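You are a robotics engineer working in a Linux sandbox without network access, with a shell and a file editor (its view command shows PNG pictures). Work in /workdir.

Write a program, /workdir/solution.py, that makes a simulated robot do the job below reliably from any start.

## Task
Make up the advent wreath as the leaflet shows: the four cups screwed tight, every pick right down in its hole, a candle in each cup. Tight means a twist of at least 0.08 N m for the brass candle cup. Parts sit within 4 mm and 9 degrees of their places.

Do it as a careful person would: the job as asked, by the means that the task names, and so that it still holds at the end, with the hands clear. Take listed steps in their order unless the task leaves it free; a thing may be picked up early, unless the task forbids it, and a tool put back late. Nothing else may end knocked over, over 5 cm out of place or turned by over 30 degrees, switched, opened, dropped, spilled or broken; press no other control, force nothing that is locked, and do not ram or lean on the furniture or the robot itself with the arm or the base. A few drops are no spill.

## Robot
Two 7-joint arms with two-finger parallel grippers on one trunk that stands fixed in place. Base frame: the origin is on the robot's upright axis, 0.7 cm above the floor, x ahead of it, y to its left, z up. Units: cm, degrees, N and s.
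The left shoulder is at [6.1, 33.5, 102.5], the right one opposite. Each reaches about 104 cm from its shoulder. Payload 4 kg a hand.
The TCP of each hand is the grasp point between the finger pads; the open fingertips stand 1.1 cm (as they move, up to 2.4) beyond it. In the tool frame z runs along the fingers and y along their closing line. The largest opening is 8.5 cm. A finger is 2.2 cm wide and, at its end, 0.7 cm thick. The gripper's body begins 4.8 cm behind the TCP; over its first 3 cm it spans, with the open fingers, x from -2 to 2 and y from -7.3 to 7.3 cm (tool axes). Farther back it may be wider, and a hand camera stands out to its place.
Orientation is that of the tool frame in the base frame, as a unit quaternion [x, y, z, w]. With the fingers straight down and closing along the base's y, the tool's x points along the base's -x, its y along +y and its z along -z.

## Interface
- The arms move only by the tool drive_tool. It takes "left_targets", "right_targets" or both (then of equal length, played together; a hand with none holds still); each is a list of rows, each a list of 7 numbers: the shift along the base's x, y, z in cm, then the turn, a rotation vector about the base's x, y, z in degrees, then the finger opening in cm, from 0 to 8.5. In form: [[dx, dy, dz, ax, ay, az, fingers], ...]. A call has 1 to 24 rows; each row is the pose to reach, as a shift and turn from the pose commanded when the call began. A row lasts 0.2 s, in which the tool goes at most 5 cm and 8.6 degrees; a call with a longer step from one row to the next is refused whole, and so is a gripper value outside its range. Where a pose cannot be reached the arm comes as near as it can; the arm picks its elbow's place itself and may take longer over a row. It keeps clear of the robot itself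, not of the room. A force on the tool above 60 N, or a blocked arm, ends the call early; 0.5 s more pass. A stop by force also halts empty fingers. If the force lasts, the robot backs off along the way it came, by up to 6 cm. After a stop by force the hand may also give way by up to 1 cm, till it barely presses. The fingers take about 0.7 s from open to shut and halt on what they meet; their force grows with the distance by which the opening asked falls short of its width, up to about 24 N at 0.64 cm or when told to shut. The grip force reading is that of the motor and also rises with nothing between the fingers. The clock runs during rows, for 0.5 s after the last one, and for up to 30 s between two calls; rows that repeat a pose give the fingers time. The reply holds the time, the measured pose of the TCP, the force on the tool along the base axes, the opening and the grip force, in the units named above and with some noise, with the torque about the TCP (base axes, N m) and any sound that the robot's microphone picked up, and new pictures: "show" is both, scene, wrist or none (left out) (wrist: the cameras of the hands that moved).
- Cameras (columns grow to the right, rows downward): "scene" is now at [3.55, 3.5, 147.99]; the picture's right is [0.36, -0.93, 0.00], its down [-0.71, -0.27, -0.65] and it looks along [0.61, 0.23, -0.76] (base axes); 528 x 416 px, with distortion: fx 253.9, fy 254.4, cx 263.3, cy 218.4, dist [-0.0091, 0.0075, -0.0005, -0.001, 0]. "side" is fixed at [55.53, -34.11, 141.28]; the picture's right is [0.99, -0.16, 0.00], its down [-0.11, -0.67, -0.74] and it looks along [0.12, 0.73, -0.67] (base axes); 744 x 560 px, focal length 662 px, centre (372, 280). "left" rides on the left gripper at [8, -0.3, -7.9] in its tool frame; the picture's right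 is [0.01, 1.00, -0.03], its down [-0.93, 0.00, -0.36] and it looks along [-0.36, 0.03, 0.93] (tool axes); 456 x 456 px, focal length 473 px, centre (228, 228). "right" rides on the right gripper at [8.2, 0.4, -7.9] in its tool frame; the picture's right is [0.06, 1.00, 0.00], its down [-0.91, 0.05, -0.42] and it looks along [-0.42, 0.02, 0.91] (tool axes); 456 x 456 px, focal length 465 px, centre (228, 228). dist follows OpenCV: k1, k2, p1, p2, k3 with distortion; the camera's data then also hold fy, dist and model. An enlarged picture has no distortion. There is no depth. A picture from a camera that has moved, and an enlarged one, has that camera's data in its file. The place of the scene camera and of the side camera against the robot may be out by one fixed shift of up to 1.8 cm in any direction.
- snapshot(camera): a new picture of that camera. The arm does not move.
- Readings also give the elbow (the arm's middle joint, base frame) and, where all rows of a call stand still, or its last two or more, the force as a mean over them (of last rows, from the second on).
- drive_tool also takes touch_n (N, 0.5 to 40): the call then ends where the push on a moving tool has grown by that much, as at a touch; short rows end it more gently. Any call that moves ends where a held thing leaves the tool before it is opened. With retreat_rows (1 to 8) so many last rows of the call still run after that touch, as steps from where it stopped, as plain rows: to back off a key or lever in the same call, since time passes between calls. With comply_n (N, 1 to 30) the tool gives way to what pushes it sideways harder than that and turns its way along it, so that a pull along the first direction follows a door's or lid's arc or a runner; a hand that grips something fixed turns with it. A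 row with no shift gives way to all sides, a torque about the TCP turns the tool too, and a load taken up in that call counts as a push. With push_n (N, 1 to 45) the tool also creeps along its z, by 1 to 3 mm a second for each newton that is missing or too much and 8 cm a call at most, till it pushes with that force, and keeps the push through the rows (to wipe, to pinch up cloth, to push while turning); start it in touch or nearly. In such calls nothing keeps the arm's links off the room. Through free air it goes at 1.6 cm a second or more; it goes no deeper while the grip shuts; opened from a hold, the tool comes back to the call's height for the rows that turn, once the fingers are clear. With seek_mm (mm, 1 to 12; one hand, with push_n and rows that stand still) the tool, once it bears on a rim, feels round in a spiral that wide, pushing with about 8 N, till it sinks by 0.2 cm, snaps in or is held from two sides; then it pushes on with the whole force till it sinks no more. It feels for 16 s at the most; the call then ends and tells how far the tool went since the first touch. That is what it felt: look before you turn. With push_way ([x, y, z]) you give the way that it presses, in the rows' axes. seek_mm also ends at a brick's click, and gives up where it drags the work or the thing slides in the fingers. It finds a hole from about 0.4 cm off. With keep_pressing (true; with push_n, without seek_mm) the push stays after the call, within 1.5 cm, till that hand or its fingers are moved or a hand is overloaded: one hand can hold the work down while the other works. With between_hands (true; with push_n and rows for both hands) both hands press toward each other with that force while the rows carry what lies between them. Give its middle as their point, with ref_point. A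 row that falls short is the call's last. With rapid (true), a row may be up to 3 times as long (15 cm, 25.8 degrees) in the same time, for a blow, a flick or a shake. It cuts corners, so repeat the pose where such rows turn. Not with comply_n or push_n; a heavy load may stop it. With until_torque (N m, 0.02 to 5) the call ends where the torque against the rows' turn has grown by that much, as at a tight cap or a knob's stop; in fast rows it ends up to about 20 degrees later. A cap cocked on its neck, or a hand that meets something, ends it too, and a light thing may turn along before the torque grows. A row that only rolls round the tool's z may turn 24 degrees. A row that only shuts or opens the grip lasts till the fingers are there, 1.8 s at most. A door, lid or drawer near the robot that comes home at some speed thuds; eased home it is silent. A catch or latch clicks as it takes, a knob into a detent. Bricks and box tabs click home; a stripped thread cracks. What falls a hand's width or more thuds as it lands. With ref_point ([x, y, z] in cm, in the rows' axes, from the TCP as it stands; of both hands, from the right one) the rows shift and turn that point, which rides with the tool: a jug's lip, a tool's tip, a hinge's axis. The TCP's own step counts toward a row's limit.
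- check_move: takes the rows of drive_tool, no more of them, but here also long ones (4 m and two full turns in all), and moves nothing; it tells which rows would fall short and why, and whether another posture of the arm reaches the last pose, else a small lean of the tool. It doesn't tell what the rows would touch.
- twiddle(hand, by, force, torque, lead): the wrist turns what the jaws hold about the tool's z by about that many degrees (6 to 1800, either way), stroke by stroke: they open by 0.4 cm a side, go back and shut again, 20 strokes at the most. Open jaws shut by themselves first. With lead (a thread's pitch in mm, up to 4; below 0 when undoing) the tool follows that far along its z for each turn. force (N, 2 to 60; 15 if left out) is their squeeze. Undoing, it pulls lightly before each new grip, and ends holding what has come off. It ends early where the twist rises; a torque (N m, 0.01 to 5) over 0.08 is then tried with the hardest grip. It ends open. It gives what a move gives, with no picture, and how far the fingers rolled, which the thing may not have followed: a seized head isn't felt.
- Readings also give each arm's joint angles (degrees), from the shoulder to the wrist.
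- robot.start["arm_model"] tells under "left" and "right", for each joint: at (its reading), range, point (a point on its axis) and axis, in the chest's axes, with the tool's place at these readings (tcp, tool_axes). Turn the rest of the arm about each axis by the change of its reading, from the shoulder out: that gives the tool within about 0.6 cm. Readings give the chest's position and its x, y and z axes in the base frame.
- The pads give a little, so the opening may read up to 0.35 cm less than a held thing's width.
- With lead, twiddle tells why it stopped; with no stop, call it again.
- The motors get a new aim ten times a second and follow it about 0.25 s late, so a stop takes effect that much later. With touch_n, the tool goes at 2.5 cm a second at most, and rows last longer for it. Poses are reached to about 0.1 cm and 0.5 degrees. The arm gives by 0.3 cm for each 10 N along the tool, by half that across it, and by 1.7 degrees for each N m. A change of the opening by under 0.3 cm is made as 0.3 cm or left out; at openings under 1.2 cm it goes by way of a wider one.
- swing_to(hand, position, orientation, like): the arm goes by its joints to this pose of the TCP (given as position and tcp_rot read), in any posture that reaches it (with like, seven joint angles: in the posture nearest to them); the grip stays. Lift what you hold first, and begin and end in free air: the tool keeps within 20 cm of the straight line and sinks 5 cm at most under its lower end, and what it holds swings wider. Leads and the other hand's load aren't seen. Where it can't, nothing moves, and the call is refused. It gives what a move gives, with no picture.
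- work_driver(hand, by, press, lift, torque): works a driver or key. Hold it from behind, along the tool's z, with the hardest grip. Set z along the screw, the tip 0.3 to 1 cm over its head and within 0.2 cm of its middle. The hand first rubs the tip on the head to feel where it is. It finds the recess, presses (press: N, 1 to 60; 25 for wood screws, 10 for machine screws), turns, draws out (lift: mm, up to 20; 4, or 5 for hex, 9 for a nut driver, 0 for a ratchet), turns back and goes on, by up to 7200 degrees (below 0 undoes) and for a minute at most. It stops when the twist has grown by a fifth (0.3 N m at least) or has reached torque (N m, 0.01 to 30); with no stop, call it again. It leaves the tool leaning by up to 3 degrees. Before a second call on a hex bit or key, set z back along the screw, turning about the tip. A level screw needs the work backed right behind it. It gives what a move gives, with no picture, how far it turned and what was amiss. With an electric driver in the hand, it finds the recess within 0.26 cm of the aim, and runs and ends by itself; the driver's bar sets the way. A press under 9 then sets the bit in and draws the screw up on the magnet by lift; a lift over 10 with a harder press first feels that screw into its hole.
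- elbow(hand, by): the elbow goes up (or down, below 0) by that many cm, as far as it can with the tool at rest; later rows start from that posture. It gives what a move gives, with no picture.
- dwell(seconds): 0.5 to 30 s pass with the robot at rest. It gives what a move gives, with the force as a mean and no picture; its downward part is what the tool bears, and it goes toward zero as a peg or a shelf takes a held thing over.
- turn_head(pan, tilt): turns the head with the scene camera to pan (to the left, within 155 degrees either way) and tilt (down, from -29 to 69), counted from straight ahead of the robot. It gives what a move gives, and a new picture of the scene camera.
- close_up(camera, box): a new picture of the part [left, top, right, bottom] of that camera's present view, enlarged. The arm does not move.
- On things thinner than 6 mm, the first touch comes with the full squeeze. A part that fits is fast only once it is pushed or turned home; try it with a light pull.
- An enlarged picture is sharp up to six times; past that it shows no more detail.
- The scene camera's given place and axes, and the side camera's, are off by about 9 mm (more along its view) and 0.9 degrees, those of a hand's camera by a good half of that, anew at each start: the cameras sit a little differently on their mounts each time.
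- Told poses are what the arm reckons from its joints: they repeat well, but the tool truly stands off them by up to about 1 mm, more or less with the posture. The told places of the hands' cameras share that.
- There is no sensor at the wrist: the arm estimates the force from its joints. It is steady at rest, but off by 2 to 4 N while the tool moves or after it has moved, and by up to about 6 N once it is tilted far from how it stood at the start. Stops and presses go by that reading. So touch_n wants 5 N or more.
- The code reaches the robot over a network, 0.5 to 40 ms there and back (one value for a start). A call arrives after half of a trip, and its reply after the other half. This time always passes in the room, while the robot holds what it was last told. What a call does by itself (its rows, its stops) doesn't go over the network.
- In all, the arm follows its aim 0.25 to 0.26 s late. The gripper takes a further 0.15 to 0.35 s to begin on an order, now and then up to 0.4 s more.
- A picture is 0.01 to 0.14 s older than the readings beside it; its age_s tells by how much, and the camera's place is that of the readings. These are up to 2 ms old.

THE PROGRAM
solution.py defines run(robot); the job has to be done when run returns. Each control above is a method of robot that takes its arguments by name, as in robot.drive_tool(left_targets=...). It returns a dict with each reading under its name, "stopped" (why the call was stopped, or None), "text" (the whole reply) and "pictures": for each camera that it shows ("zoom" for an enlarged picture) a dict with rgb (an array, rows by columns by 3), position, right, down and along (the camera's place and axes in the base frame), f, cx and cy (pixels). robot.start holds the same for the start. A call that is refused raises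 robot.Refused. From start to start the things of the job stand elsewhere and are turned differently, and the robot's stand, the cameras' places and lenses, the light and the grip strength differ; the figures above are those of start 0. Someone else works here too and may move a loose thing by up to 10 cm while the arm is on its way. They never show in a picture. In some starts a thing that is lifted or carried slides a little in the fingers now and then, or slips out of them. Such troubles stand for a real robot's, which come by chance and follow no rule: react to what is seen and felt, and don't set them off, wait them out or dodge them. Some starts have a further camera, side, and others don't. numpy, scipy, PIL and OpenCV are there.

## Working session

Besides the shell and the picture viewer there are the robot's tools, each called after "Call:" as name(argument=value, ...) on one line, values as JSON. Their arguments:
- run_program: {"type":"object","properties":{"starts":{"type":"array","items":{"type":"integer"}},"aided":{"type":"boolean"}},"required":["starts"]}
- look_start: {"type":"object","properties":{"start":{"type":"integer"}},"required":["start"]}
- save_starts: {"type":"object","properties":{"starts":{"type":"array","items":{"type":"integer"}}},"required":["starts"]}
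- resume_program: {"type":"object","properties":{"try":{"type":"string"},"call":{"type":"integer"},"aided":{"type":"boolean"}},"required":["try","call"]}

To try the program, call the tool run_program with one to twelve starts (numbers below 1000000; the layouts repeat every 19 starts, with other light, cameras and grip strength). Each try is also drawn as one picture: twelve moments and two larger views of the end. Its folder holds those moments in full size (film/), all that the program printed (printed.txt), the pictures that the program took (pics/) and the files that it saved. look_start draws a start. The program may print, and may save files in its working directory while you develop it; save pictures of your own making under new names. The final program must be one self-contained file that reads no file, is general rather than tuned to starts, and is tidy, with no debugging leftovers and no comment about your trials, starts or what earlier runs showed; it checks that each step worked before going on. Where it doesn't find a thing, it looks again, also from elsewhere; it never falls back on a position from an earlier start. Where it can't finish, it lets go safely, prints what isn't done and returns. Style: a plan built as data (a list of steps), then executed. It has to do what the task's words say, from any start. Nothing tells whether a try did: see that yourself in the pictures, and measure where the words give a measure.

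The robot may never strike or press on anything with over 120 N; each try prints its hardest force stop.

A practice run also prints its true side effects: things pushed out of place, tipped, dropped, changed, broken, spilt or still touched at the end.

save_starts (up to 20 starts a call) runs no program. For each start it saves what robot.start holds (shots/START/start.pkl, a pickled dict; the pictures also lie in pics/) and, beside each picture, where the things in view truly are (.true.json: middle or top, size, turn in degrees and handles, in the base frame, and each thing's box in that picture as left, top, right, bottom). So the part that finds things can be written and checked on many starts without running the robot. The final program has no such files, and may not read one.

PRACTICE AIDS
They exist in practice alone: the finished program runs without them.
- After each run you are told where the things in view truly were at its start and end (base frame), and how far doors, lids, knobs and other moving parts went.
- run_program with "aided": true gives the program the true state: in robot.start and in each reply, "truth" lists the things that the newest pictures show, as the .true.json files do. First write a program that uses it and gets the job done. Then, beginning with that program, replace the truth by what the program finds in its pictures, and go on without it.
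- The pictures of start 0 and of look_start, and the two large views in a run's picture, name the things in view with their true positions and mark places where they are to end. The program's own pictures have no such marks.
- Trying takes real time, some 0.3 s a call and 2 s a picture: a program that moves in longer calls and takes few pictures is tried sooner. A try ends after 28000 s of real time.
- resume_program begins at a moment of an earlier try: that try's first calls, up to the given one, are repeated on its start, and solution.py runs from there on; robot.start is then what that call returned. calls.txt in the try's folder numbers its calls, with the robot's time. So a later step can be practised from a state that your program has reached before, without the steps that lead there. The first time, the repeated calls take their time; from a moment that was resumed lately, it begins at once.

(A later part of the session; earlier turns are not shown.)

```bash
cd /workdir && cat src/b3_parts.py src/b4_bench.py
```

```text
# ---------------------------------------------------------------- seeing the parts
# The ways in which a fit may move a part: each is a shift and a turn.
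SLIDE = [(1, 0, 0, 0, 0, 0), (0, 1, 0, 0, 0, 0)]
RISE = [(0, 0, 0.7, 0, 0, 0)]
LEAN = [(0, 0, 0, 25, 0, 0), (0, 0, 0, 0, 25, 0), (0, 0, 0, 0, 0, 25)]


def pieces_in_view(view, part):
    """Each piece's material and surface, nearest first; an upright part's lowest is hidden."""
    pieces = [(material, part.rings(32, steps).reshape(-1, 3))
              for material, steps in part.pieces[int(part.upright):]]
    return pieces[::-1] if (view.pose.place - part.middle) @ part.axis > 0 else pieces


def outline(view, part):
    """The part's edges in the picture, piece by piece: (material, points, outward directions)."""
    nearer = []
    for material, cloud in pieces_in_view(view, part):
        order = cv2.convexHull(np.float32(view.project(cloud)), returnPoints=False).ravel()
        corners = cloud[np.r_[order, order[0]]] - view.pose.place
        sides = unit(np.cross(corners[1:], corners[:-1]))
        lengths = np.r_[0, np.cumsum(norm(np.diff(unit(corners), axis=0)) * norm(corners[1:]))]
        at = np.arange(0.05, lengths[-1], 0.2)
        rays = np.stack([np.interp(at, lengths, values) for values in corners.T], -1)
        shown = view.shows(rays + view.pose.place)
        for other in nearer:
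            shown &= (rays @ other.T).max(axis=1) > 0.03
        nearer.append(sides)
        if shown.any():
            outward = sides[np.searchsorted(lengths, at[shown]) - 1]
            yield material, rays[shown] + view.pose.place, outward


def match(view, material, points, outward, width):
    """How much the picture looks like an edge of that material at each point, up to 2.

    Silver mirrors its surroundings at its rim, so its colour counts for little."""
    on = view.project(points)
    step = view.project(points + width * outward) - on
    right, down = np.moveaxis(unit(step), -1, 0)
    grain, stuff = sample(view.grain, on), view.stuff[material]
    change = sample(stuff, on - step) - sample(stuff, on + step)
    return (grain[..., 0] * (right ** 2 - down ** 2) + grain[..., 1] * 2 * right * down
            + change * (0.2 if material == "silver" else 1.0))


def fitted(part, views, ways, reaches=(0.6, 0.4, 0.25, 0.15, 0.1, 0.06)):
    """The part, moved in those ways till its edges match the pictures."""
    scatter = np.random.default_rng(0).normal(size=(100, len(ways)))
    scatter = np.vstack([scatter, -scatter])
    for reach in reaches:
        shifts, leans = np.hsplit(reach * scatter @ ways, 2)
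        leans = leans - np.outer(leans @ part.axis, part.axis)
        scores = -1e-3 * norm(scatter)
        for view in views:
            for material, points, outward in outline(view, part):
                moved = (points - part.middle) @ turn(-leans) + part.middle + shifts[:, None]
                scores += match(view, material, moved, outward, 0.1 + 0.7 * reach).sum(axis=1)
        best = np.argsort(-scores)[:4]
        shift, lean = shifts[best].mean(axis=0), leans[best].mean(axis=0)
        part = part.moved(Pose(shift, np.eye(3)).turned(lean, part.middle + shift))
    return part


def coverage(view, part):
    """The area of the part's picture in square cm, and how much of it shows the right material."""
    free, sums = view.clear > 0, np.zeros(2)
    for material, cloud in pieces_in_view(view, part):
        mask = free & (view.mask([cloud]) > 0)
        sums += np.count_nonzero(mask), view.stuff[material][mask].sum()
        free &= ~mask
    return sums / view.pixels_per_cm(part.middle) ** 2


def edge_support(view, part):
    """The length of the part's edges in the picture in cm, and the sum of their match."""
    matches = np.concatenate([match(view, *piece, 0.2) for piece in outline(view, part)] + [[0]])
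    return 0.2 * np.array([len(matches), matches.sum()])


def sharpness(views, part):
    """The mean match of the part's edges."""
    length, matched = np.sum([edge_support(view, part) for view in views], axis=0)
    return matched / length


def merit(views, part):
    """How well the part, just so, accounts for the pictures."""
    total = 0.0
    for view in views:
        total += coverage(view, part) @ [-1, 2] + edge_support(view, part) @ [-0.5, 1]
        if part.kind == "boxwood":
            berries = np.vdot(view.mask([part.skin()]), view.stuff["wax"])
            facing = unit(view.pose.place - part.middle) @ part.axis
            total += 3 * facing * (min(berries / view.pixels_per_cm(part.middle) ** 2, 1.5) - 0.7)
    return total / len(views)


def glitter(view, point):
    """How much fine bright detail there is round the point, and how bright its brightest is."""
    size = view.pixels_per_cm(point)
    blue = cv2.getRectSubPix(view.tones, (int(2 * size),) * 2, tuple(view.project(point)))[..., 2]
    detail = cv2.morphologyEx(blue, cv2.MORPH_TOPHAT, disc(size))
    return np.percentile(detail, 97), np.percentile(blue, 98)


def glitters_like(kind, views, point):
    """Balls and cones are both grey: a ball has a glint, a cone has many pale tips."""
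    if kind not in ("ball", "cone"):
        return True
    detail, glint = np.mean([glitter(view, point) for view in views], axis=0)
    return detail > 0.35 and (glint > 0.4 * detail - 0.14) == (kind == "ball")


def in_sight(view, part, share=0.8):
    return view.shows(part.rings(8, part.pieces[-1][1])).mean() > share


def is_there(views, part):
    area, right = np.sum([coverage(view, part) for view in views], axis=0)
    return right > 0.4 * area and sharpness(views, part) > (0.35 if part.kind == "ball" else 0.6)


def roundness(view, radius):
    """How well a circle of so many pixels round each pixel follows the picture's edges."""
    down, right = np.mgrid[-int(radius) - 3:int(radius) + 4, -int(radius) - 3:int(radius) + 4]
    ring = ramp(abs(np.hypot(right, down) / radius - 0.95), 0.12, 0.0)
    doubled = 2 * np.arctan2(down, right)
    return sum(cv2.filter2D(view.grain[..., i] * view.clear, -1, ring * wave(doubled) / ring.sum())
               for i, wave in enumerate((np.cos, np.sin)))


def blobs(view, part):
    """The pixels at which a part like this one, about as far away, may be."""
    radius = part.profile[:, 1].max() * view.pixels_per_cm(part.middle)
    stuff = view.stuff[part.pieces[-1][0]] * view.clear
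    amount = blurred(stuff, 0.4 * radius)
    likeness = amount - cv2.blur(stuff, (int(5 * radius),) * 2) + roundness(view, radius)
    return peaks(np.where((amount > 0.4) & (likeness > 0.55), likeness, 0), radius, 10)


def rested(part, view, pixel, levels):
    """The part on the pixel's ray, in each way that it can rest on one of the levels."""
    lowest = part.skin()[:, 2].min()
    anchors = [part.at(h) for h in (2.0, 4.5, 7.0, 9.5)] if part.kind == "candle" else [part.middle]
    shifts = [view.on_level(pixel, level + anchor[2] - lowest) - anchor
              for level, anchor in product(levels, anchors)]
    return [replace(part, foot=part.foot + shift) for shift in shifts]


def recognise(views, like, pixel, levels):
    """The part of that kind at this pixel of the first view, or None.

    It is taken to stand upright unless another posture fits clearly better."""
    def placed(axis):
        return max(rested(replace(like, axis=axis), views[0], pixel, levels),
                   key=lambda part: sum(coverage(view, part) @ [-0.4, 1] for view in views))

    ways, worth = SLIDE + RISE * (len(views) > 1), partial(merit, views)
    best = fitted(placed(UP), views, ways)
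    if len(views) > 1 or sharpness(views, best) < 1.15:
        axes = [turn(circle(tilt, 12)) @ UP for tilt in SHAPES[like.kind].rests]
        rough = sorted((fitted(placed(axis), views, ways + LEAN, (0.5, 0.3))
                        for axis in np.vstack(axes)), key=worth)
        other = max((fitted(part, views, ways + LEAN) for part in rough[-3:] + [best]), key=worth)
        if worth(other) > worth(best) + 2.5:
            best = other
    if is_there(views, best) and glitters_like(best.kind, views, best.middle):
        return best
    return None

# ---------------------------------------------------------------- the things on the table
class Bench:
    """What is known of the slice, the parts, their racks and the leaflet."""

    def __init__(self, wood):
        self.slice = wood
        self.leaflet = None
        self.loose = []         # the parts that are in no seat
        self.filled = []        # the seats that hold their part
        self.spare_spots = []   # places on the table that a part can be put down on
        cells = np.mgrid[-50:50:0.5, -50:50:0.5].T
        self.map_points = wood.centre[:2] + cells
        self.rack_map = np.zeros(cells.shape[:2], np.float32)
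        self.rack_distance = self.rack_map + 50

    @property
    def seated(self):
        return [self.slice.seated(seat) for seat in self.filled]

    def lacks(self, kind):
        """Whether fewer parts of that kind are known than the wreath takes."""
        known = [part.kind for part in self.loose + self.filled]
        return known.count(kind) < [seat.kind for seat in CUPS + PICKS + CANDLES].count(kind)

    def forget(self, part):
        """Drops the loose parts that are where this one is."""
        self.loose = [other for other in self.loose if part.distance(other.middle) > 0.5]

    def add(self, part):
        self.forget(part)
        self.loose.append(part)

    # ---- room
    def leaflet_distance(self, points):
        """How far the points are from the leaflet and from the wall behind it."""
        if self.leaflet is None:
            return np.full(points.shape[:-1], np.inf)
        back, side, up = np.moveaxis(self.leaflet.inverse().apply(points), -1, 0)
        lean = np.radians(LEAFLET_LEAN)
        sheet = np.maximum(up * np.sin(lean) - back * np.cos(lean), abs(side) - LEAFLET_WIDTH / 2)
        return np.minimum(sheet, LEAFLET_HEIGHT * np.tan(lean) + 3 - back)

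    def clearance(self, points, ignore=None):
        """The least room round each cloud of points."""
        wood, height = self.slice, points[..., 2]
        from_racks = sample(self.rack_distance, 2 * (points[..., :2] - self.map_points[0, 0]))
        room = np.min([
            self.leaflet_distance(points) - 0.7,
            height - wood.table_height + 0.5,
            cylinder_distance(norm((points - wood.centre)[..., :2]), height, wood.radius,
                              0, wood.centre[2] - 0.5),
            cylinder_distance(from_racks, height, 0.3, 0, wood.table_height + RACK_HEIGHT - 0.5),
        ], axis=0)
        for part in self.loose + self.seated:
            near = norm(points - part.middle) < 12
            if near.any() and not (ignore and norm(part.middle - ignore.middle) < 1.5):
                room[near] = np.minimum(room[near], part.distance(points[near]))
        return room.min(axis=-1)

    # ---- learning from pictures
    def note(self, view):
        """Takes in the loose parts and the racks that the picture shows."""
        wood = self.slice
        self.loose = [part for part in self.loose
                      if not in_sight(view, part) or coverage(view, part) @ [-0.25, 1] > 0]
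        known = self.seated + [part for part in self.loose if is_there([view], part)]
        taken = view.mask(part.skin() for part in known)
        for kind in SHAPES:
            like = Part(kind, wood.scale, view.on_level(view.centre, wood.table_height))
            for pixel in blobs(view, like):
                spot = view.on_level(pixel, wood.centre[2])
                if taken[int(pixel[1]), int(pixel[0])] or not glitters_like(kind, [view], spot):
                    continue
                astray = wood.is_under(view.on_level(pixel, spot[2] + norm(like.middle - like.foot)))
                level = wood.centre[2] if astray or wood.is_under(spot) else wood.table_height + 0.3
                part = recognise([view], like, pixel, [level])
                if part and in_sight(view, part) and self.leaflet_distance(part.middle) > 0:
                    taken |= view.mask([part.skin()])
                    self.add(part)
        self.note_racks(view, view.clear * (1 - taken))

    def note_racks(self, view, bare):
        top = np.full(self.rack_map.shape, self.slice.table_height + RACK_HEIGHT)
        pixels = view.project(np.dstack([self.map_points, top]))
        news = sample(view.stuff["rack"], pixels) - 0.5 - self.rack_map
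        self.rack_map += 0.5 * sample(bare, pixels) * news
        racks = cv2.morphologyEx(np.uint8(self.rack_map > 0), cv2.MORPH_OPEN, disc(3))
        self.rack_distance = np.minimum(cv2.distanceTransform(1 - racks, cv2.DIST_L2, 5), 100) / 2

    def marks(self):
        """The points that tell how the slice lies: its empty holes, its cups and its boxwood."""
        seats = [seat for seat in PICKS if seat not in self.filled or seat.kind == "boxwood"]
        seats += [seat for seat in CUPS if seat in self.filled]
        return np.array([self.slice.at(seat.radius, seat.angle) for seat in seats])

    def marks_seen(self, view, near):
        dots = dark_dots(view, 2 * HOLE_RADIUS * view.pixels_per_cm(near))[:30]
        seen = list(view.on_level(dots, self.slice.centre[2]))
        for kind in ("cup", "boxwood"):
            guesses = [part for part in self.seated if part.kind == kind]
            for like in guesses[:1]:
                guesses += [rested(like, view, pixel, [like.foot[2]])[0]
                            for pixel in blobs(view, like)]
            for part in (fitted(guess, [view], SLIDE) for guess in guesses):
                new = all(norm((part.foot - other)[:2]) > 1.5 for other in seen)
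                if new and in_sight(view, part, 0.4) and sharpness([view], part) > 0.6:
                    seen.append(part.foot)
        return np.reshape(seen, (-1, 3))

    def relocate(self, view, focus):
        """Brings the slice's place up to date; tells whether the picture showed enough of it."""
        marks = self.marks()
        wood, count = realigned(self.slice, marks, self.marks_seen(view, focus), focus)
        enough = count >= max(1, 0.5 * view.shows(marks).sum() - 1)
        if enough:
            self.slice = wood
        return enough

    def holds(self, seat, part):
        """Whether the part stands right in that seat."""
        miss = part.middle - self.slice.seated(seat).middle
        return angle_between(part.axis, UP) < 9 and norm(miss[:2]) < 0.45 and abs(miss[2]) < 0.6

    def shows_filled(self, view, seat):
        part = fitted(self.slice.seated(seat), [view], SLIDE)
        return is_there([view], part) and self.holds(seat, part)
```

```bash
cd /workdir && cat dev/wrap.py dev/rp.py dev/tl.py dev/ti.py dev/ed.py; ls; ls dev; ls runs 2>/dev/null | tail -30
```

```text
# ======== dev wrapper
import pickle as _pk, time as _tm, traceback as _tb, builtins as _bi
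np.set_printoptions(precision=2,suppress=True,linewidth=200)
_NOTES=[]; _P=[None]
def _note(*a):
    _NOTES.append('%4d %6.1f '%(_P[0].n,_P[0].t)+' '.join(str(x) for x in a))
def print(*a):
    _note('PRINT',*a); _bi.print(_P[0].n,*[str(x)[:110] for x in a])
def _fmt(x):
    if isinstance(x,Part): return f'{x.kind}{x.foot}'+('' if x.axis[2]>.9999 else f'<{angle_between(x.axis,UP):.0f}@{azimuth_of(x.axis):.0f}')
    if isinstance(x,Transfer): return f'T({x.cost:.1f} {x.arm.name} {_fmt(x.take)} {_fmt(x.give)})'
    if isinstance(x,Pose): return f'{x.place}l{angle_between(x.axes[:,2],-UP):.0f}@{azimuth_of(x.axes[:,2]):.0f}c{azimuth_of(x.axes[:,0]):.0f}'
    if isinstance(x,Arm): return x.name
    if isinstance(x,Strokes): return f'S({x.arm.name} {_fmt(x.start)} sweep {x.sweep:.0f} turned {x.turned:.0f})'
    if isinstance(x,(tuple,list)): return '('+' '.join(_fmt(y) for y in x)+')'
    if isinstance(x,(View,Bench,Job)) or callable(x) or (isinstance(x,np.ndarray) and x.size>6): return ''
    if isinstance(x,float): return f'{x:.2f}'
    return str(x)
def _trace(owner,name,extra=None):
    f=owner[name] if isinstance(owner,dict) else getattr(owner,name)
    def g(*a,**k):
        t=_tm.process_time(); n=_P[0].n
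        try: r=f(*a,**k)
        except Setback as e: _note(name,_fmt(a),'FAILED'); raise
        _note(name,_fmt(a),'->',_fmt(r),extra(*a) if extra else '','calls',_P[0].n-n,'cpu %.1f'%(_tm.process_time()-t)); return r
    owner.__setitem__(name,g) if isinstance(owner,dict) else setattr(owner,name,g)
_sl=lambda b:f'slice {b.slice.centre} {b.slice.yaw:.1f} {b.slice.scale:.3f}'
for _n in ('plan_regrip','plan_strokes'): _trace(globals(),_n)
for _n in ('inspect','put_down','tighten','place','recover'): _trace(Job,_n)
_trace(Job,'gauge_slice',lambda j,*a:_sl(j.bench)); _trace(Job,'find_slice',lambda j:_sl(j.bench))
_trace(Job,'survey',lambda j:_fmt(j.bench.leaflet)+_fmt(j.bench.loose))
_trace(Job,'take',lambda j,p,*a:f'{j.arm.name} w {j.arm.width/p.width:.2f}')
_trace(Job,'insert',lambda j,s,*a:f'off {j.arm.held.foot-j.bench.slice.seated(s).foot} f {j.arm.reading("ft_force")}')
_trace(Bench,'relocate',lambda b,*a:_sl(b)); _trace(Arm,'swing_home'); _trace(Strokes,'run_down',lambda s:f'{s.arm.reading("wrist_torque")[2]}')
class _Proxy:
    def __init__(s,r):
        s._r=r; s.start=r.start; s.Refused=r.Refused; s.n=0; s.t=0; s.job=None
        s._log=[dict(name='start',args={},reply=s._slim(r.start),mark={},stack=[])]
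    def _slim(s,r): return {k:({c:{a:(cv2.imencode('.png',np.asarray(b))[1].tobytes() if a=='rgb' else b) for a,b in p.items()} for c,p in v.items()} if k=='pictures' else v) for k,v in r.items() if k!='arm_model' or '_log' not in s.__dict__}
    def _state(s):
        j=s.job; P=lambda p:(p.kind,p.scale,p.foot,p.axis)
        if not j or not j.bench: return {}
        b=j.bench; a=j.arm
        return dict(slice=(b.slice.centre,b.slice.yaw,b.slice.scale),loose=[P(p) for p in b.loose],filled=[(x.kind,x.angle) for x in b.filled],leaflet=b.leaflet and (b.leaflet.place,b.leaflet.axes),arm=a.name,load=a.load and P(a.load),corr=(a.correction.place,a.correction.axes),wood=a.wood_colour,aim=(a.aim.place,a.aim.axes))
    def __getattr__(s,name):
        f=getattr(s._r,name)
        def call(**k):
            s.n+=1; st=[x.name for x in _tb.extract_stack()[4:-2] if x.name!='g']; m=s._state()
            k=_meddle(s,name,k,st)
            try: r=f(**k)
            except s.Refused as e:
                s._log.append(dict(name=name,args=k,reply={'refused':str(e)},mark=m,stack=st)); raise
            s.t=r.get('time_s',s.t); s._log.append(dict(name=name,args=k,reply=s._slim(r),mark=m,stack=st)); r.pop('truth',None); return r
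        return call
def _meddle(s,name,k,st): return k
_init=Job.__init__
def _i(self,robot): _init(self,robot); robot.job=self
Job.__init__=_i
_run=run
def run(robot):
    p=_P[0]=_Proxy(robot); t=_tm.time()
    try: _run(p)
    except Exception: _bi.print('CRASH',_tb.format_exc()[-900:])
    finally:
        _pk.dump(p._log,open('log.pkl','wb')); open('notes.txt','w').write('\n'.join(_NOTES)+'\n'); _bi.print('real %.0f cpu %.0f'%(_tm.time()-t,_tm.process_time()))
"""replay helpers for runs made with dev/wrap.py"""
import sys; sys.path.insert(0,'/workdir/dev')
from data import *
for f in sorted(glob.glob('/workdir/src/*.py')): exec(compile(open(f).read(),f,'exec'))
LEN=dict(cup=3.2,ball=5.5,cone=6.1,boxwood=5.4,candle=11.)
NAMES={'brass candle cup':'cup','silver ball pick':'ball','frosted cone pick':'cone','boxwood pick':'boxwood','tall red candle':'candle'}
def run_log(name): return load(glob.glob('/workdir/runs/'+name)[0])
def tool_pose(st,h): return Pose(np.array(st[h+'_position']),Rotation.from_quat(st[h+'_tcp_rot']).as_matrix())
def bench_at(L,n):
    m=L[n]['mark']; b=Bench(Slice(*m['slice'])); b.loose=[Part(*p) for p in m['loose']]
    b.filled=[s for k in m['filled'] for s in CUPS+PICKS+CANDLES if (s.kind,s.angle)==k]
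    b.leaflet=m['leaflet'] and Pose(*m['leaflet']); return b
def view_at(L,n):
    l=L[n]; m=l['mark']; st=l['state']; h=list(l['reply']['pictures'])[0]; v=View.of(pic(l)); P=tool_pose(st,h)
    clouds=[*finger_points(min(8.5,st[h+'_width']))]+([Part(*m['load']).skin()] if m['load'] else [])
    return replace(v,pose=v.pose@Pose(*m['corr']),wood=m['wood'],hand=tuple(P.apply(c) for c in clouds))
def arms_at(L,n):
    st=dict(L[n]['state']); st['pictures']={c:pic(L[0],c) for c in ('left','right')}; arms=[]
    for h in ('left','right'):
        s0=dict(L[0]['state']); s0['pictures']=st['pictures']; a=Arm(None,h,s0); a.readings=st; a.aim=a.pose
        ms=[l['mark'] for l in L[:n+1] if l['mark'].get('arm')==h]
        if ms: m=ms[-1]; a.correction=Pose(*m['corr']); a.wood_colour=m['wood']; a.load=m['load'] and Part(*m['load'])
        a.opening=0 if a.load else 8.5; arms.append(a)
    return arms
def truth_at(L,n):
    return [(NAMES.get(t['name'],t['name']),np.array(t['centre']),t['tilt'],t['yaw']) for t in L[n]['reply'].get('truth') or L[n]['state'].get('truth') or []]
def draw(v,parts=(),pts=(),pts2=(),k=1.5,img=None):
    img=v.rgb if img is None else img
    if img.ndim==2: img=np.uint8(255*np.dstack([np.clip(img,0,1)]*3))
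    im=cv2.resize(img,None,fx=k,fy=k,interpolation=cv2.INTER_CUBIC); P=lambda p:tuple(np.int32(np.clip((v.project(p)+.5)*k,-9999,9999)).tolist())
    cs,_=cv2.findContours(np.uint8(cv2.resize(v.clear,None,fx=k,fy=k)>.5),cv2.RETR_LIST,cv2.CHAIN_APPROX_NONE); cv2.drawContours(im,cs,-1,(255,128,0),1)
    for p in parts:
        for m,q,_ in outline(v,p):
            for x in q: cv2.circle(im,P(x),1,(0,255,255),-1)
    for p in pts: cv2.drawMarker(im,P(p),(0,255,0),cv2.MARKER_CROSS,12,1)
    for p in pts2: cv2.circle(im,P(p),8,(255,0,255),1)
    return im
import sys; sys.path.insert(0,'/workdir/dev')
from data import *
from scipy.spatial.transform import Rotation as R
d=glob.glob('/workdir/runs/'+sys.argv[1])[0]; a,b=int(sys.argv[2]),int(sys.argv[3]); L=load(d)
for n in range(a,min(b+1,len(L))):
    l=L[n]; r=l['reply']; h=l['mark'].get('arm','left'); k=l['args']
    if 'refused' in r: print(n,'REFUSED',r['refused'][:150]); continue
    if h+'_position' not in r or l['name'] in('snapshot','close_up'): print(n,l['name'],l['stack'][-3:]); continue
    rows=k.get(h+'_targets',[[0]*7]); ax=R.from_quat(r[h+'_tcp_rot']).as_matrix()
    print(n,'%.0f'%r['time_s'],l['stack'][-2][:7],len(rows),'rz%.0f'%rows[-1][5],{x[:5]:y for x,y in k.items() if 'targets' not in x} or '',np.array(r[h+'_position']),'c%.0f'%np.degrees(np.arctan2(ax[1,0],ax[0,0])),'w%.2f'%r[h+'_width'],np.array(r[h+'_ft_force']),'tz%.2f'%r[h+'_wrist_torque'][2],(r['stopped'] or '')[:40],r.get('sound','') or '')
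from rp import *
for d in sorted(glob.glob('/workdir/runs/'+sys.argv[1])):
    L=load(d); cur=[]; least=int(sys.argv[2]) if len(sys.argv)>2 else 4; counts=[]
    for n,l in enumerate(L+[dict(stack=[],args={})]):
        if 'insert' in l['stack']:
            if 'touch_n' in l['args'] and l['mark']['load']: cur.append(n)
        elif cur:
            m=L[cur[0]]['mark']; h=m['arm']; load_=Part(*m['load']); b=bench_at(L,cur[0]); f0=load_.moved(tool_pose(L[cur[0]]['state'],h)).foot
            seat=min((s for s in CUPS+PICKS+CANDLES if s.kind==load_.kind),key=lambda s:norm((b.slice.seated(s).foot-f0)[:2])); g=b.slice.seated(seat)
            counts.append(f'{load_.kind[:3]}{len(cur)}')
            if len(cur)>=least:
                P=tool_pose(L[cur[0]-1]['state'],h); T=[t for t in truth_at(L,cur[0]-1) if t[0]==load_.kind and norm(t[1]-P.place)<5]
                print(d[-11:],cur[0],seat,'tilt %.0f'%angle_between(P.axes[:,2],-UP),'in-hand err',[(t[1]-load_.moved(P).at(LEN[load_.kind]/2),t[2]) for t in T])
                print('   ',' '.join('(%.2f %.2f %.2f)'%tuple(load_.moved(tool_pose(L[k]['state'],h)).foot-g.foot-UP*seat.depth*g.scale) for k in (cur if len(cur)<=16 else cur[:12]+cur[-4:])))
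            cur=[]
    print(d[-11:],' '.join(counts))
def sub(f,a,b,count=1):
    p='/workdir/'+(f if '/' in f else 'src/'+f); s=open(p).read()
    assert s.count(a)>=1,(f,a[:70]); assert count!=1 or s.count(a)==1,('many',f,a[:70]); open(p,'w').write(s.replace(a,b))
def between(f,a,z,b):
    p='/workdir/'+(f if '/' in f else 'src/'+f); s=open(p).read(); i=s.index(a); j=s.index(z,i+1) if z else len(s); open(p,'w').write(s[:i]+b+s[j:])
__pycache__
build.sh
dev
last.sh
mont.py
pics
runs
shots
solution.py
src
start0
summ.py
v
aided_job.py
bc.pkl
cal.pkl
cal0.py
core.py
data.py
drop_job.py
e1.py
e2.py
e3.py
e4.py
ed.py
lib0.py
lint.py
prof.py
rp.py
slides.py
t1.py
t2.py
t_bc.py
t_busy.py
t_cal.py
t_cal2.py
t_col.py
t_det.py
t_fit.py
t_leaf.py
t_map.py
t_post.py
t_prof.py
t_show.py
t_slip.py
t_tab.py
tb.pkl
th.py
ti.py
tl.py
ts.py
tt.py
wb.pkl
wrap.py
011_start10
011_start11
011_start13
011_start14
011_start15
011_start17
011_start4
011_start5
011_start6
011_start7
011_start8
011_start9
012_start19
012_start22
012_start24
012_start29
012_start31
013_start0
013_start1
013_start3
014_start11
014_start13
014_start17
014_start2
014_start4
014_start5
014_start6
014_start7
014_start8
014_start9
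```

```bash
cd /workdir/dev && python3 ti.py '014*' 4 2>&1 | cut -c1-600; grep PRINT ../runs/014_start*/notes.txt | cut -c1-200
```

```text
014_start11 340 the cup at 135 degrees tilt 0 in-hand err []
    (-0.04 -0.01 0.23) (0.11 -0.05 0.31) (-0.01 0.06 0.14) (-0.11 0.04 -0.13) (-0.07 -0.13 0.29) (0.15 0.04 0.29) (-0.02 0.19 0.28) (0.08 -0.18 0.31) (-0.15 0.01 -0.11) (0.20 -0.13 0.31) (0.10 0.14 0.32) (-0.22 0.11 -0.10) (0.40 -0.06 0.36) (0.07 0.56 0.33) (0.17 -0.22 0.35) (0.38 -0.44 0.37)
014_start11 cup1 cup1 cup1 cup80 cup1 con1 con1 bal1 bal1 box1 box1 box1 box2 can1 can1 can1 can1
014_start13 325 the cup at 135 degrees tilt 5 in-hand err []
    (0.06 0.05 0.36) (-0.18 -0.17 0.12) (0.10 0.12 0.36) (-0.11 -0.18 0.13) (-0.14 0.07 0.29) (0.10 -0.06 0.32) (-0.11 -0.11 0.11) (-0.05 0.08 0.35) (0.03 -0.17 0.18) (0.22 0.16 0.33) (-0.04 -0.14 0.17) (0.22 0.12 0.34) (0.35 -0.00 0.30) (-0.32 0.41 0.07) (-0.40 -0.07 -0.06) (0.27 -0.34 0.19)
014_start13 543 the cup at 135 degrees tilt 20 in-hand err []
    (0.07 0.05 0.05) (0.01 0.03 0.05) (0.04 -0.04 0.07) (-0.12 -0.05 0.10) (-0.11 0.13 0.04) (0.03 -0.09 0.07) (0.07 0.11 -0.01) (0.01 -0.04 0.09) (-0.16 -0.20 0.12) (0.13 -0.11 0.16) (0.18 0.08 0.28) (-0.18 0.08 0.07) (-0.12 0.01 0.07) (-0.24 -0.00 0.17) (0.26 -0.01 0.22) (0.48 0.20 0.49)
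014_start13 cup1 cup1 cup1 cup1 cup80 cup80
014_start17 550 the boxwood at -90 degrees tilt 20 in-hand err [(array([ 0.17, -0.08, -0.23]), 4)]
    (0.01 0.02 0.30) (-0.11 -0.13 0.28) (0.13 0.06 0.29) (-0.08 0.02 0.29) (0.15 -0.05 0.30) (0.07 -0.13 0.31) (0.03 0.18 0.24) (-0.26 -0.02 0.31) (-0.04 0.14 0.25) (0.24 0.10 0.25) (-0.09 -0.18 0.27) (-0.16 0.09 0.28) (-0.53 -0.42 -0.46) (-0.79 -0.39 -0.46) (0.68 0.12 -0.46) (-0.32 -0.14 -0.47)
014_start17 763 the boxwood at 180 degrees tilt 45 in-hand err [(array([-0.07, -0.12, -0.14]), 3)]
    (0.06 0.01 0.16) (-0.09 -0.08 0.18) (-0.03 0.15 0.18) (0.03 -0.12 -1.35)
014_start17 cup1 cup2 cup1 cup1 cup1 cup2 con1 con1 bal1 bal1 box1 box1 box80 box1 box4 can1 can1 can1 can1
/014_start2 283 the cup at -135 degrees tilt 5 in-hand err [(array([-0.03, -0.05, -0.23]), 4)]
    (0.05 -0.08 -0.18) (-0.06 0.12 0.27) (-0.10 -0.13 -0.20) (0.14 -0.06 -0.13) (-0.04 0.21 0.34) (0.12 0.11 0.32) (-0.06 -0.12 -0.13) (-0.12 0.09 0.33) (0.01 0.03 0.31) (-0.10 -0.12 -0.13) (-0.31 0.04 0.32) (0.23 0.04 0.32) (-0.13 -0.34 0.23) (-0.50 -0.35 0.22) (-0.28 0.13 0.21) (0.21 -0.21 -0.25)
/014_start2 624 the cone at 0 degrees tilt 5 in-hand err [(array([ 0.14, -0.08,  0.2 ]), 0)]
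    (-0.07 -0.02 -0.30) (0.11 0.07 -0.15) (0.05 -0.10 -0.15) (-0.01 0.13 -0.16) (-0.19 0.03 -2.25)
/014_start2 cup1 cup1 cup80 cup1 con5 con1 bal1 bal1 box1 box1 box1 box2 can1 can1 can1 can1
/014_start4 56 the cup at -45 degrees tilt 20 in-hand err [(array([0.06, 0.01, 0.1 ]), 0)]
    (0.07 0.01 -0.05) (-0.07 0.04 -0.17) (-0.02 -0.12 -0.05) (0.20 -0.11 -0.05) (-0.05 0.08 -0.17) (-0.11 0.04 -0.53)
/014_start4 419 the ball at 90 degrees tilt 0 in-hand err [(array([ 0.09, -0.  , -0.02]), 0)]
    (0.06 -0.02 -0.00) (-0.13 -0.01 -0.02) (0.06 0.10 -0.01) (-0.03 -0.12 0.01) (-0.03 0.11 -1.90)
/014_start4 cup6 cup3 cup1 cup1 con1 con1 bal1 bal5 box1 box1 box2 box1 can1 can1 can1 can2
/014_start5 cup1 cup2 cup1 cup1 con3 con1 bal1 bal2 box1 box1 box1 box1 can1 can1 can1 can1
/014_start6 cup1 cup1 cup1 cup1 con1 con1 bal1 bal1 box1 box1 box1 box1 can1 can1 can1 can1
/014_start7 cup1 cup1 cup1 cup3 con1 con1 bal1
/014_start8 cup1 cup1 cup1 cup1 con1 con1 bal1 bal1 box1 box1 box1 box1 can1 can1 can1 can1
/014_start9 cup1 cup1 cup1 cup1 con1 con1 bal1 bal1 box1 box1 box1 box1 can1 can1 can1 can1
../runs/014_start11/notes.txt: 498  943.5 PRINT place: the cup at 135 degrees does not go in
../runs/014_start11/notes.txt: 730 1380.9 PRINT place: the left hand fell short (out of reach)
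../runs/014_start11/notes.txt: 815 1534.9 PRINT The wreath is made up.
../runs/014_start13/notes.txt:  49  104.5 PRINT place: the cup has been moved
../runs/014_start13/notes.txt: 306  625.3 PRINT place: the cup at 135 degrees does not look right
../runs/014_start13/notes.txt: 483  898.9 PRINT place: the cup at 135 degrees does not go in
../runs/014_start13/notes.txt: 497  925.6 PRINT place: there is no way to grip the cup
../runs/014_start13/notes.txt: 506  945.1 PRINT place: there is no way to grip the cup
../runs/014_start13/notes.txt: 515  964.8 PRINT place: there is no way to grip the cup
../runs/014_start13/notes.txt: 524  984.4 PRINT place: there is no way to grip the cup
../runs/014_start13/notes.txt: 701 1263.8 PRINT place: the cup at 135 degrees does not go in
../runs/014_start13/notes.txt: 707 1277.3 PRINT Not done: place the cup at 135 degrees
../runs/014_start13/notes.txt: 707 1277.3 PRINT Not done: tighten the cup at 135 degrees
../runs/014_start13/notes.txt: 707 1277.3 PRINT Not done: place the cone at 0 degrees
../runs/014_start13/notes.txt: 707 1277.3 PRINT Not done: place the cone at 180 degrees
../runs/014_start13/notes.txt: 707 1277.3 PRINT Not done: place the ball at -90 degrees
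../runs/014_start13/notes.txt: 707 1277.3 PRINT Not done: place the ball at 90 degrees
../runs/014_start13/notes.txt: 707 1277.3 PRINT Not done: place the boxwood at 0 degrees
../runs/014_start13/notes.txt: 707 1277.3 PRINT Not done: place the boxwood at 90 degrees
../runs/014_start13/notes.txt: 707 1277.3 PRINT Not done: place the boxwood at -90 degrees
../runs/014_start13/notes.txt: 707 1277.3 PRINT Not done: place the boxwood at 180 degrees
../runs/014_start13/notes.txt: 707 1277.3 PRINT Not done: place the candle at -45 degrees
../runs/014_start13/notes.txt: 707 1277.3 PRINT Not done: place the candle at 45 degrees
../runs/014_start13/notes.txt: 707 1277.3 PRINT Not done: place the candle at -135 degrees
../runs/014_start13/notes.txt: 707 1277.3 PRINT Not done: place the candle at 135 degrees
../runs/014_start13/notes.txt: 707 1277.3 PRINT Not done: check_wreath
../runs/014_start17/notes.txt: 242  495.1 PRINT place: the cup at -135 degrees does not look right
../runs/014_start17/notes.txt: 255  517.4 PRINT place: the fingers did not close on the cup
../runs/014_start17/notes.txt: 282  559.2 PRINT place: the cup at -135 degrees does not look right
../runs/014_start17/notes.txt: 708 1346.8 PRINT place: the boxwood at -90 degrees does not go in
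../runs/014_start17/notes.txt: 816 1562.1 PRINT place: the right hand fell short (out of reach)
../runs/014_start17/notes.txt: 826 1584.1 PRINT place: the right hand fell short (out of reach)
../runs/014_start17/notes.txt: 871 1666.8 PRINT The wreath is made up.
../runs/014_start2/notes.txt:  47   97.7 PRINT place: the cup is no longer where it was
../runs/014_start2/notes.txt: 603 1102.0 PRINT place: the cone is no longer where it was
../runs/014_start2/notes.txt: 843 1530.7 PRINT The wreath is made up.
../runs/014_start4/notes.txt: 585 1158.2 PRINT The wreath is made up.
../runs/014_start5/notes.txt: 625 1260.3 PRINT The wreath is made up.
../runs/014_start6/notes.txt: 587 1153.2 PRINT The wreath is made up.
../runs/014_start7/notes.txt: 314  683.2 PRINT place: the cup has been moved
../runs/014_start7/notes.txt: 446  943.1 PRINT place: there is no way to grip the ball
../runs/014_start7/notes.txt: 456  991.8 PRINT place: there is no way to grip the ball
../runs/014_start7/notes.txt: 465 1037.7 PRINT place: there is no way to grip the ball
../runs/014_start7/notes.txt: 474 1083.7 PRINT place: there is no way to grip the ball
../runs/014_start7/notes.txt: 483 1129.5 PRINT place: there is no way to grip the ball
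../runs/014_start7/notes.txt: 492 1175.7 PRINT place: there is no way to grip the ball
../runs/014_start7/notes.txt: 501 1221.7 PRINT place: there is no way to grip the ball
../runs/014_start7/notes.txt: 503 1258.1 PRINT Not done: place the ball at 90 degrees
../runs/014_start7/notes.txt: 503 1258.1 PRINT Not done: place the boxwood at 0 degrees
../runs/014_start7/notes.txt: 503 1258.1 PRINT Not done: place the boxwood at 90 degrees
../runs/014_start7/notes.txt: 503 1258.1 PRINT Not done: place the boxwood at -90 degrees
../runs/014_start7/notes.txt: 503 1258.1 PRINT Not done: place the boxwood at 180 degrees
../runs/014_start7/notes.txt: 503 1258.1 PRINT Not done: place the candle at -45 degrees
../runs/014_start7/notes.txt: 503 1258.1 PRINT Not done: place the candle at 45 degrees
../runs/014_start7/notes.txt: 503 1258.1 PRINT Not done: place the candle at -135 degrees
../runs/014_start7/notes.txt: 503 1258.1 PRINT Not done: place the candle at 135 degrees
../runs/014_start7/notes.txt: 503 1258.1 PRINT Not done: check_wreath
../runs/014_start8/notes.txt: 545 1071.8 PRINT The wreath is made up.
../runs/014_start9/notes.txt:  48   98.8 PRINT place: the cup has been moved
../runs/014_start9/notes.txt: 634 1203.5 PRINT The wreath is made up.
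```

```bash
cd /workdir && cat runs/014_start7/notes.txt | cut -c1-260 | head -80; ls runs/014_start7
```

```text
   1    7.6 swing_home (left) -> None  calls 1 cpu 0.0
   2   15.6 swing_home (right) -> None  calls 1 cpu 0.0
   4   15.6 find_slice () -> None slice [77.51  1.5  70.9 ] 23.9 1.000 calls 4 cpu 0.1
  16   39.4 gauge_slice ( left) -> None slice [72.34  2.36 77.8 ] 23.7 0.923 calls 12 cpu 1.1
  29   67.4 gauge_slice ( right) -> None slice [72.34  2.33 77.77] 24.0 0.924 calls 13 cpu 1.1
  42   84.9 survey () -> None [88.12  1.94 73.15]l180@0c6(cup[55.37  9.24 73.45] cup[57.96  1.06 73.45] cup[55.95 -3.88 73.45] cup[ 56.58 -11.47  73.45] ball[68.35 18.78 73.45] cone[74.79 17.74 73.45] boxwood[ 66.63 -21.68  73.45] boxwood[ 81.22 -21.37  73.45]
  47   99.5 inspect ( cup[55.95 -3.88 73.45]) -> cup[55.86 -3.86 73.24]  calls 4 cpu 1.1
  52  109.8 take ( cup[55.86 -3.86 73.24] [55.25 -4.21 77.11]l25@30c30) -> None right w 1.00 calls 5 cpu 0.1
  54  111.7 relocate (  [78.89 -0.18 77.77]) -> True slice [72.37  2.34 77.77] 24.0 0.924 calls 0 cpu 0.0
  57  117.7 insert ( the cup at -45 degrees ) -> None off [ 0.06 -0.03  0.3 ] f [0.9 0.6 0.3] calls 3 cpu 0.0
  61  122.5 relocate (  [72.37  2.34 77.77]) -> True slice [72.35  2.32 77.77] 24.0 0.924 calls 0 cpu 0.1
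  61  122.5 place ( the cup at -45 degrees) -> None  calls 19 cpu 2.2
  63  124.0 relocate (  [72.35  2.32 77.77]) -> True slice [72.31  2.35 77.77] 24.0 0.924 calls 0 cpu 0.2
  63  124.0 plan_strokes ( (left right) cup[78.87 -0.17 78.09]) -> S(left [78.07 -0.39 81.95]l30@15c15 sweep 80 turned 0)  calls 0 cpu 0.2
 151  330.9 run_down (S(left [78.07 -0.39 81.95]l30@15c15 sweep 80 turned 945)) -> None 0.4 calls 83 cpu 0.2
 155  335.6 relocate (  [72.31  2.35 77.77]) -> True slice [73.33  4.3  77.77] 4.5 0.924 calls 0 cpu 0.2
 155  335.6 tighten ( the cup at -45 degrees) -> None  calls 94 cpu 0.9
 159  341.6 inspect ( cup[55.37  9.24 73.45]) -> cup[55.25  9.47 73.16]  calls 4 cpu 1.3
 164  352.8 take ( cup[55.25  9.47 73.16] [54.87  9.69 76.99]l15@-30c-30) -> None left w 1.04 calls 5 cpu 0.1
 166  354.9 relocate (  [77.89  9.64 77.77]) -> True slice [73.36  4.28 77.77] 4.4 0.924 calls 0 cpu 0.2
 169  361.0 insert ( the cup at 45 degrees ) -> None off [0.02 0.02 0.29] f [-0.6 -1.2  0.8] calls 3 cpu 0.0
 173  365.7 relocate (  [73.36  4.28 77.77]) -> True slice [73.36  4.29 77.77] 4.4 0.924 calls 0 cpu 0.2
 173  365.7 place ( the cup at 45 degrees) -> None  calls 18 cpu 2.5
 175  367.4 relocate (  [73.36  4.29 77.77]) -> True slice [73.36  4.31 77.77] 4.4 0.924 calls 0 cpu 0.2
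 175  367.4 plan_strokes ( (left right) cup[77.92  9.65 78.09]) -> S(left [77.32  9.28 81.96]l25@32c32 sweep 100 turned 0)  calls 0 cpu 0.2
 232  521.1 run_down (S(left [77.32  9.28 81.96]l25@32c32 sweep 100 turned 935)) -> None 0.48 calls 53 cpu 0.2
 236  526.2 relocate (  [73.36  4.31 77.77]) -> True slice [72.22  5.26 77.77] -9.7 0.924 calls 0 cpu 0.2
 236  526.2 tighten ( the cup at 45 degrees) -> None  calls 63 cpu 0.9
 240  532.2 inspect ( cup[ 56.58 -11.47  73.45]) -> cup[ 56.3  -11.55  73.19]  calls 4 cpu 0.9
 245  542.2 take ( cup[ 56.3  -11.55  73.19] [ 56.19 -11.46  76.9 ]l5@-40c-40) -> None left w 1.03 calls 5 cpu 0.1
 247  544.2 relocate (  [66.49  1.2  77.77]) -> True slice [72.18  5.24 77.77] -9.7 0.924 calls 0 cpu 0.2
 250  549.9 insert ( the cup at -135 degrees ) -> None off [ 0.05 -0.02  0.3 ] f [-0.6 -0.7  1.9] calls 3 cpu 0.0
 254  554.9 relocate (  [72.18  5.24 77.77]) -> True slice [72.2   5.25 77.77] -9.8 0.924 calls 0 cpu 0.2
 254  554.9 place ( the cup at -135 degrees) -> None  calls 18 cpu 1.8
 256  556.5 relocate (  [72.2   5.25 77.77]) -> True slice [72.2   5.25 77.77] -9.8 0.924 calls 0 cpu 0.2
 256  556.5 plan_strokes ( (left right) cup[66.46  1.2  78.09]) -> S(left [66.37  1.09 81.8 ]l5@52c52 sweep 160 turned 0)  calls 0 cpu 0.2
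 304  666.5 run_down (S(left [66.37  1.09 81.8 ]l5@52c52 sweep 160 turned 948)) -> None 0.54 calls 44 cpu 0.1
 308  673.6 relocate (  [72.2   5.25 77.77]) -> True slice [72.36  5.23 77.77] -12.8 0.924 calls 0 cpu 0.2
 308  673.6 tighten ( the cup at -135 degrees) -> None  calls 54 cpu 1.0
 312  679.0 inspect ( cup[57.96  1.06 73.45]) -> cup[57.76  1.16 73.1 ]  calls 4 cpu 0.9
 314  683.2 take ( cup[57.76  1.16 73.1 ] [57.64  1.24 76.81]l5@-30c-30) FAILED
 314  683.2 place ( the cup at 135 degrees) FAILED
 314  683.2 PRINT place: the cup has been moved
 319  693.3 relocate (  [72.36  5.23 77.77]) -> True slice [72.41  5.21 77.77] -13.5 0.924 calls 0 cpu 0.3
 321  696.1 recover () -> None  calls 7 cpu 1.1
 325  701.7 inspect ( cup[54.88  9.93 73.45]) -> cup[54.72 10.05 73.12]  calls 4 cpu 1.2
 330  711.9 take ( cup[54.72 10.05 73.12] [54.6  10.13 76.83]l5@-30c-30) -> None left w 1.03 calls 5 cpu 0.1
 332  713.6 relocate (  [68.74 11.19 77.77]) -> True slice [72.41  5.17 77.77] -13.6 0.924 calls 0 cpu 0.3
 339  725.3 insert ( the cup at 135 degrees ) -> None off [-0.06  0.08  0.23] f [ 0.5 -1.3  0.2] calls 7 cpu 0.0
 343  730.2 relocate (  [72.41  5.17 77.77]) -> True slice [72.42  5.21 77.77] -13.6 0.924 calls 0 cpu 0.2
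 343  730.2 place ( the cup at 135 degrees) -> None  calls 22 cpu 2.1
 345  731.9 relocate (  [72.42  5.21 77.77]) -> True slice [72.44  5.2  77.77] -13.6 0.924 calls 0 cpu 0.3
 345  731.9 plan_strokes ( (left right) cup[68.78 11.2  78.09]) -> S(left [68.78 11.2  81.71]l0@111c111 sweep 260 turned 0)  calls 0 cpu 0.2
 384  829.2 run_down (S(left [68.78 11.2  81.71]l0@111c111 sweep 260 turned 936)) -> None 0.51 calls 34 cpu 0.1
 388  834.7 relocate (  [72.44  5.2  77.77]) -> True slice [72.36  5.23 77.77] -14.9 0.924 calls 0 cpu 0.2
 388  834.7 tighten ( the cup at 135 degrees) -> None  calls 45 cpu 1.0
 392  842.0 inspect ( cone[61.98 19.93 73.45]) -> cone[62.12 19.77 73.8 ]  calls 4 cpu 1.1
 397  852.7 take ( cone[62.12 19.77 73.8 ] [61.77 19.83 78.61]l15@-10c-10) -> None left w 1.00 calls 5 cpu 0.1
 399  855.2 relocate (  [75.13  4.49 77.77]) -> True slice [72.35  5.2  77.77] -14.8 0.924 calls 0 cpu 0.2
 402  862.7 insert ( the cone at 0 degrees ) -> None off [-0.    0.01  0.1 ] f [-0.4 -2.3  1.5] calls 3 cpu 0.0
 406  867.5 relocate (  [72.35  5.2  77.77]) -> True slice [72.35  5.21 77.77] -14.8 0.924 calls 0 cpu 0.3
 406  867.5 place ( the cone at 0 degrees) -> None  calls 18 cpu 3.1
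 410  873.7 inspect ( cone[74.79 17.74 73.45]) -> cone[74.9  17.61 73.86]  calls 4 cpu 0.9
 415  884.7 take ( cone[74.9  17.61 73.86] [74.79 17.4  78.7 ]l10@60c60) -> None left w 1.02 calls 5 cpu 0.1
 417  889.4 relocate (  [69.58  5.94 77.77]) -> True slice [72.36  5.23 77.77] -14.8 0.924 calls 0 cpu 0.2
 420  897.0 insert ( the cone at 180 degrees ) -> None off [ 0.01 -0.05  0.16] f [ 0.6 -2.2  1.3] calls 3 cpu 0.0
 424  902.5 relocate (  [72.36  5.23 77.77]) -> True slice [72.36  5.2  77.77] -14.8 0.924 calls 0 cpu 0.2
 424  902.5 place ( the cone at 180 degrees) -> None  calls 18 cpu 3.3
 428  909.5 inspect ( ball[55.54 21.02 73.45]) -> ball[55.57 20.84 73.74]  calls 4 cpu 0.9
 433  920.2 take ( ball[55.57 20.84 73.74] [55.23 20.9  78.63]l15@-10c-10) -> None left w 1.00 calls 5 cpu 0.1
 435  923.1 relocate (  [71.62  2.43 77.77]) -> True slice [72.33  5.17 77.77] -14.7 0.924 calls 0 cpu 0.2
 438  930.6 insert ( the ball at -90 degrees ) -> None off [ 0.02 -0.03  0.04] f [-1.6  0.9  6. ] calls 3 cpu 0.0
 442  936.1 relocate (  [72.33  5.17 77.77]) -> True slice [72.34  5.22 77.77] -14.8 0.924 calls 0 cpu 0.2
 442  936.1 place ( the ball at -90 degrees) -> None  calls 18 cpu 3.7
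 446  943.1 inspect ( ball[68.35 18.78 73.45]) -> ball[68.35 18.72 73.58]  calls 4 cpu 0.7
 446  943.1 plan_regrip ( (left right) ball[68.35 18.72 73.58] ball[73.07  7.99 75.92]) -> None  calls 0 cpu 34.5
 446  943.1 place ( the ball at 90 degrees) FAILED
 446  943.1 PRINT place: there is no way to grip the ball
 448  979.3 swing_home (left) -> None  calls 1 cpu 0.0
 450  982.5 relocate (  [72.34  5.22 77.77]) -> True slice [72.36  5.24 77.77] -14.8 0.924 calls 0 cpu 0.2
calls.txt
film
film.png
log.pkl
notes.txt
pics
printed.txt
solution.py
```

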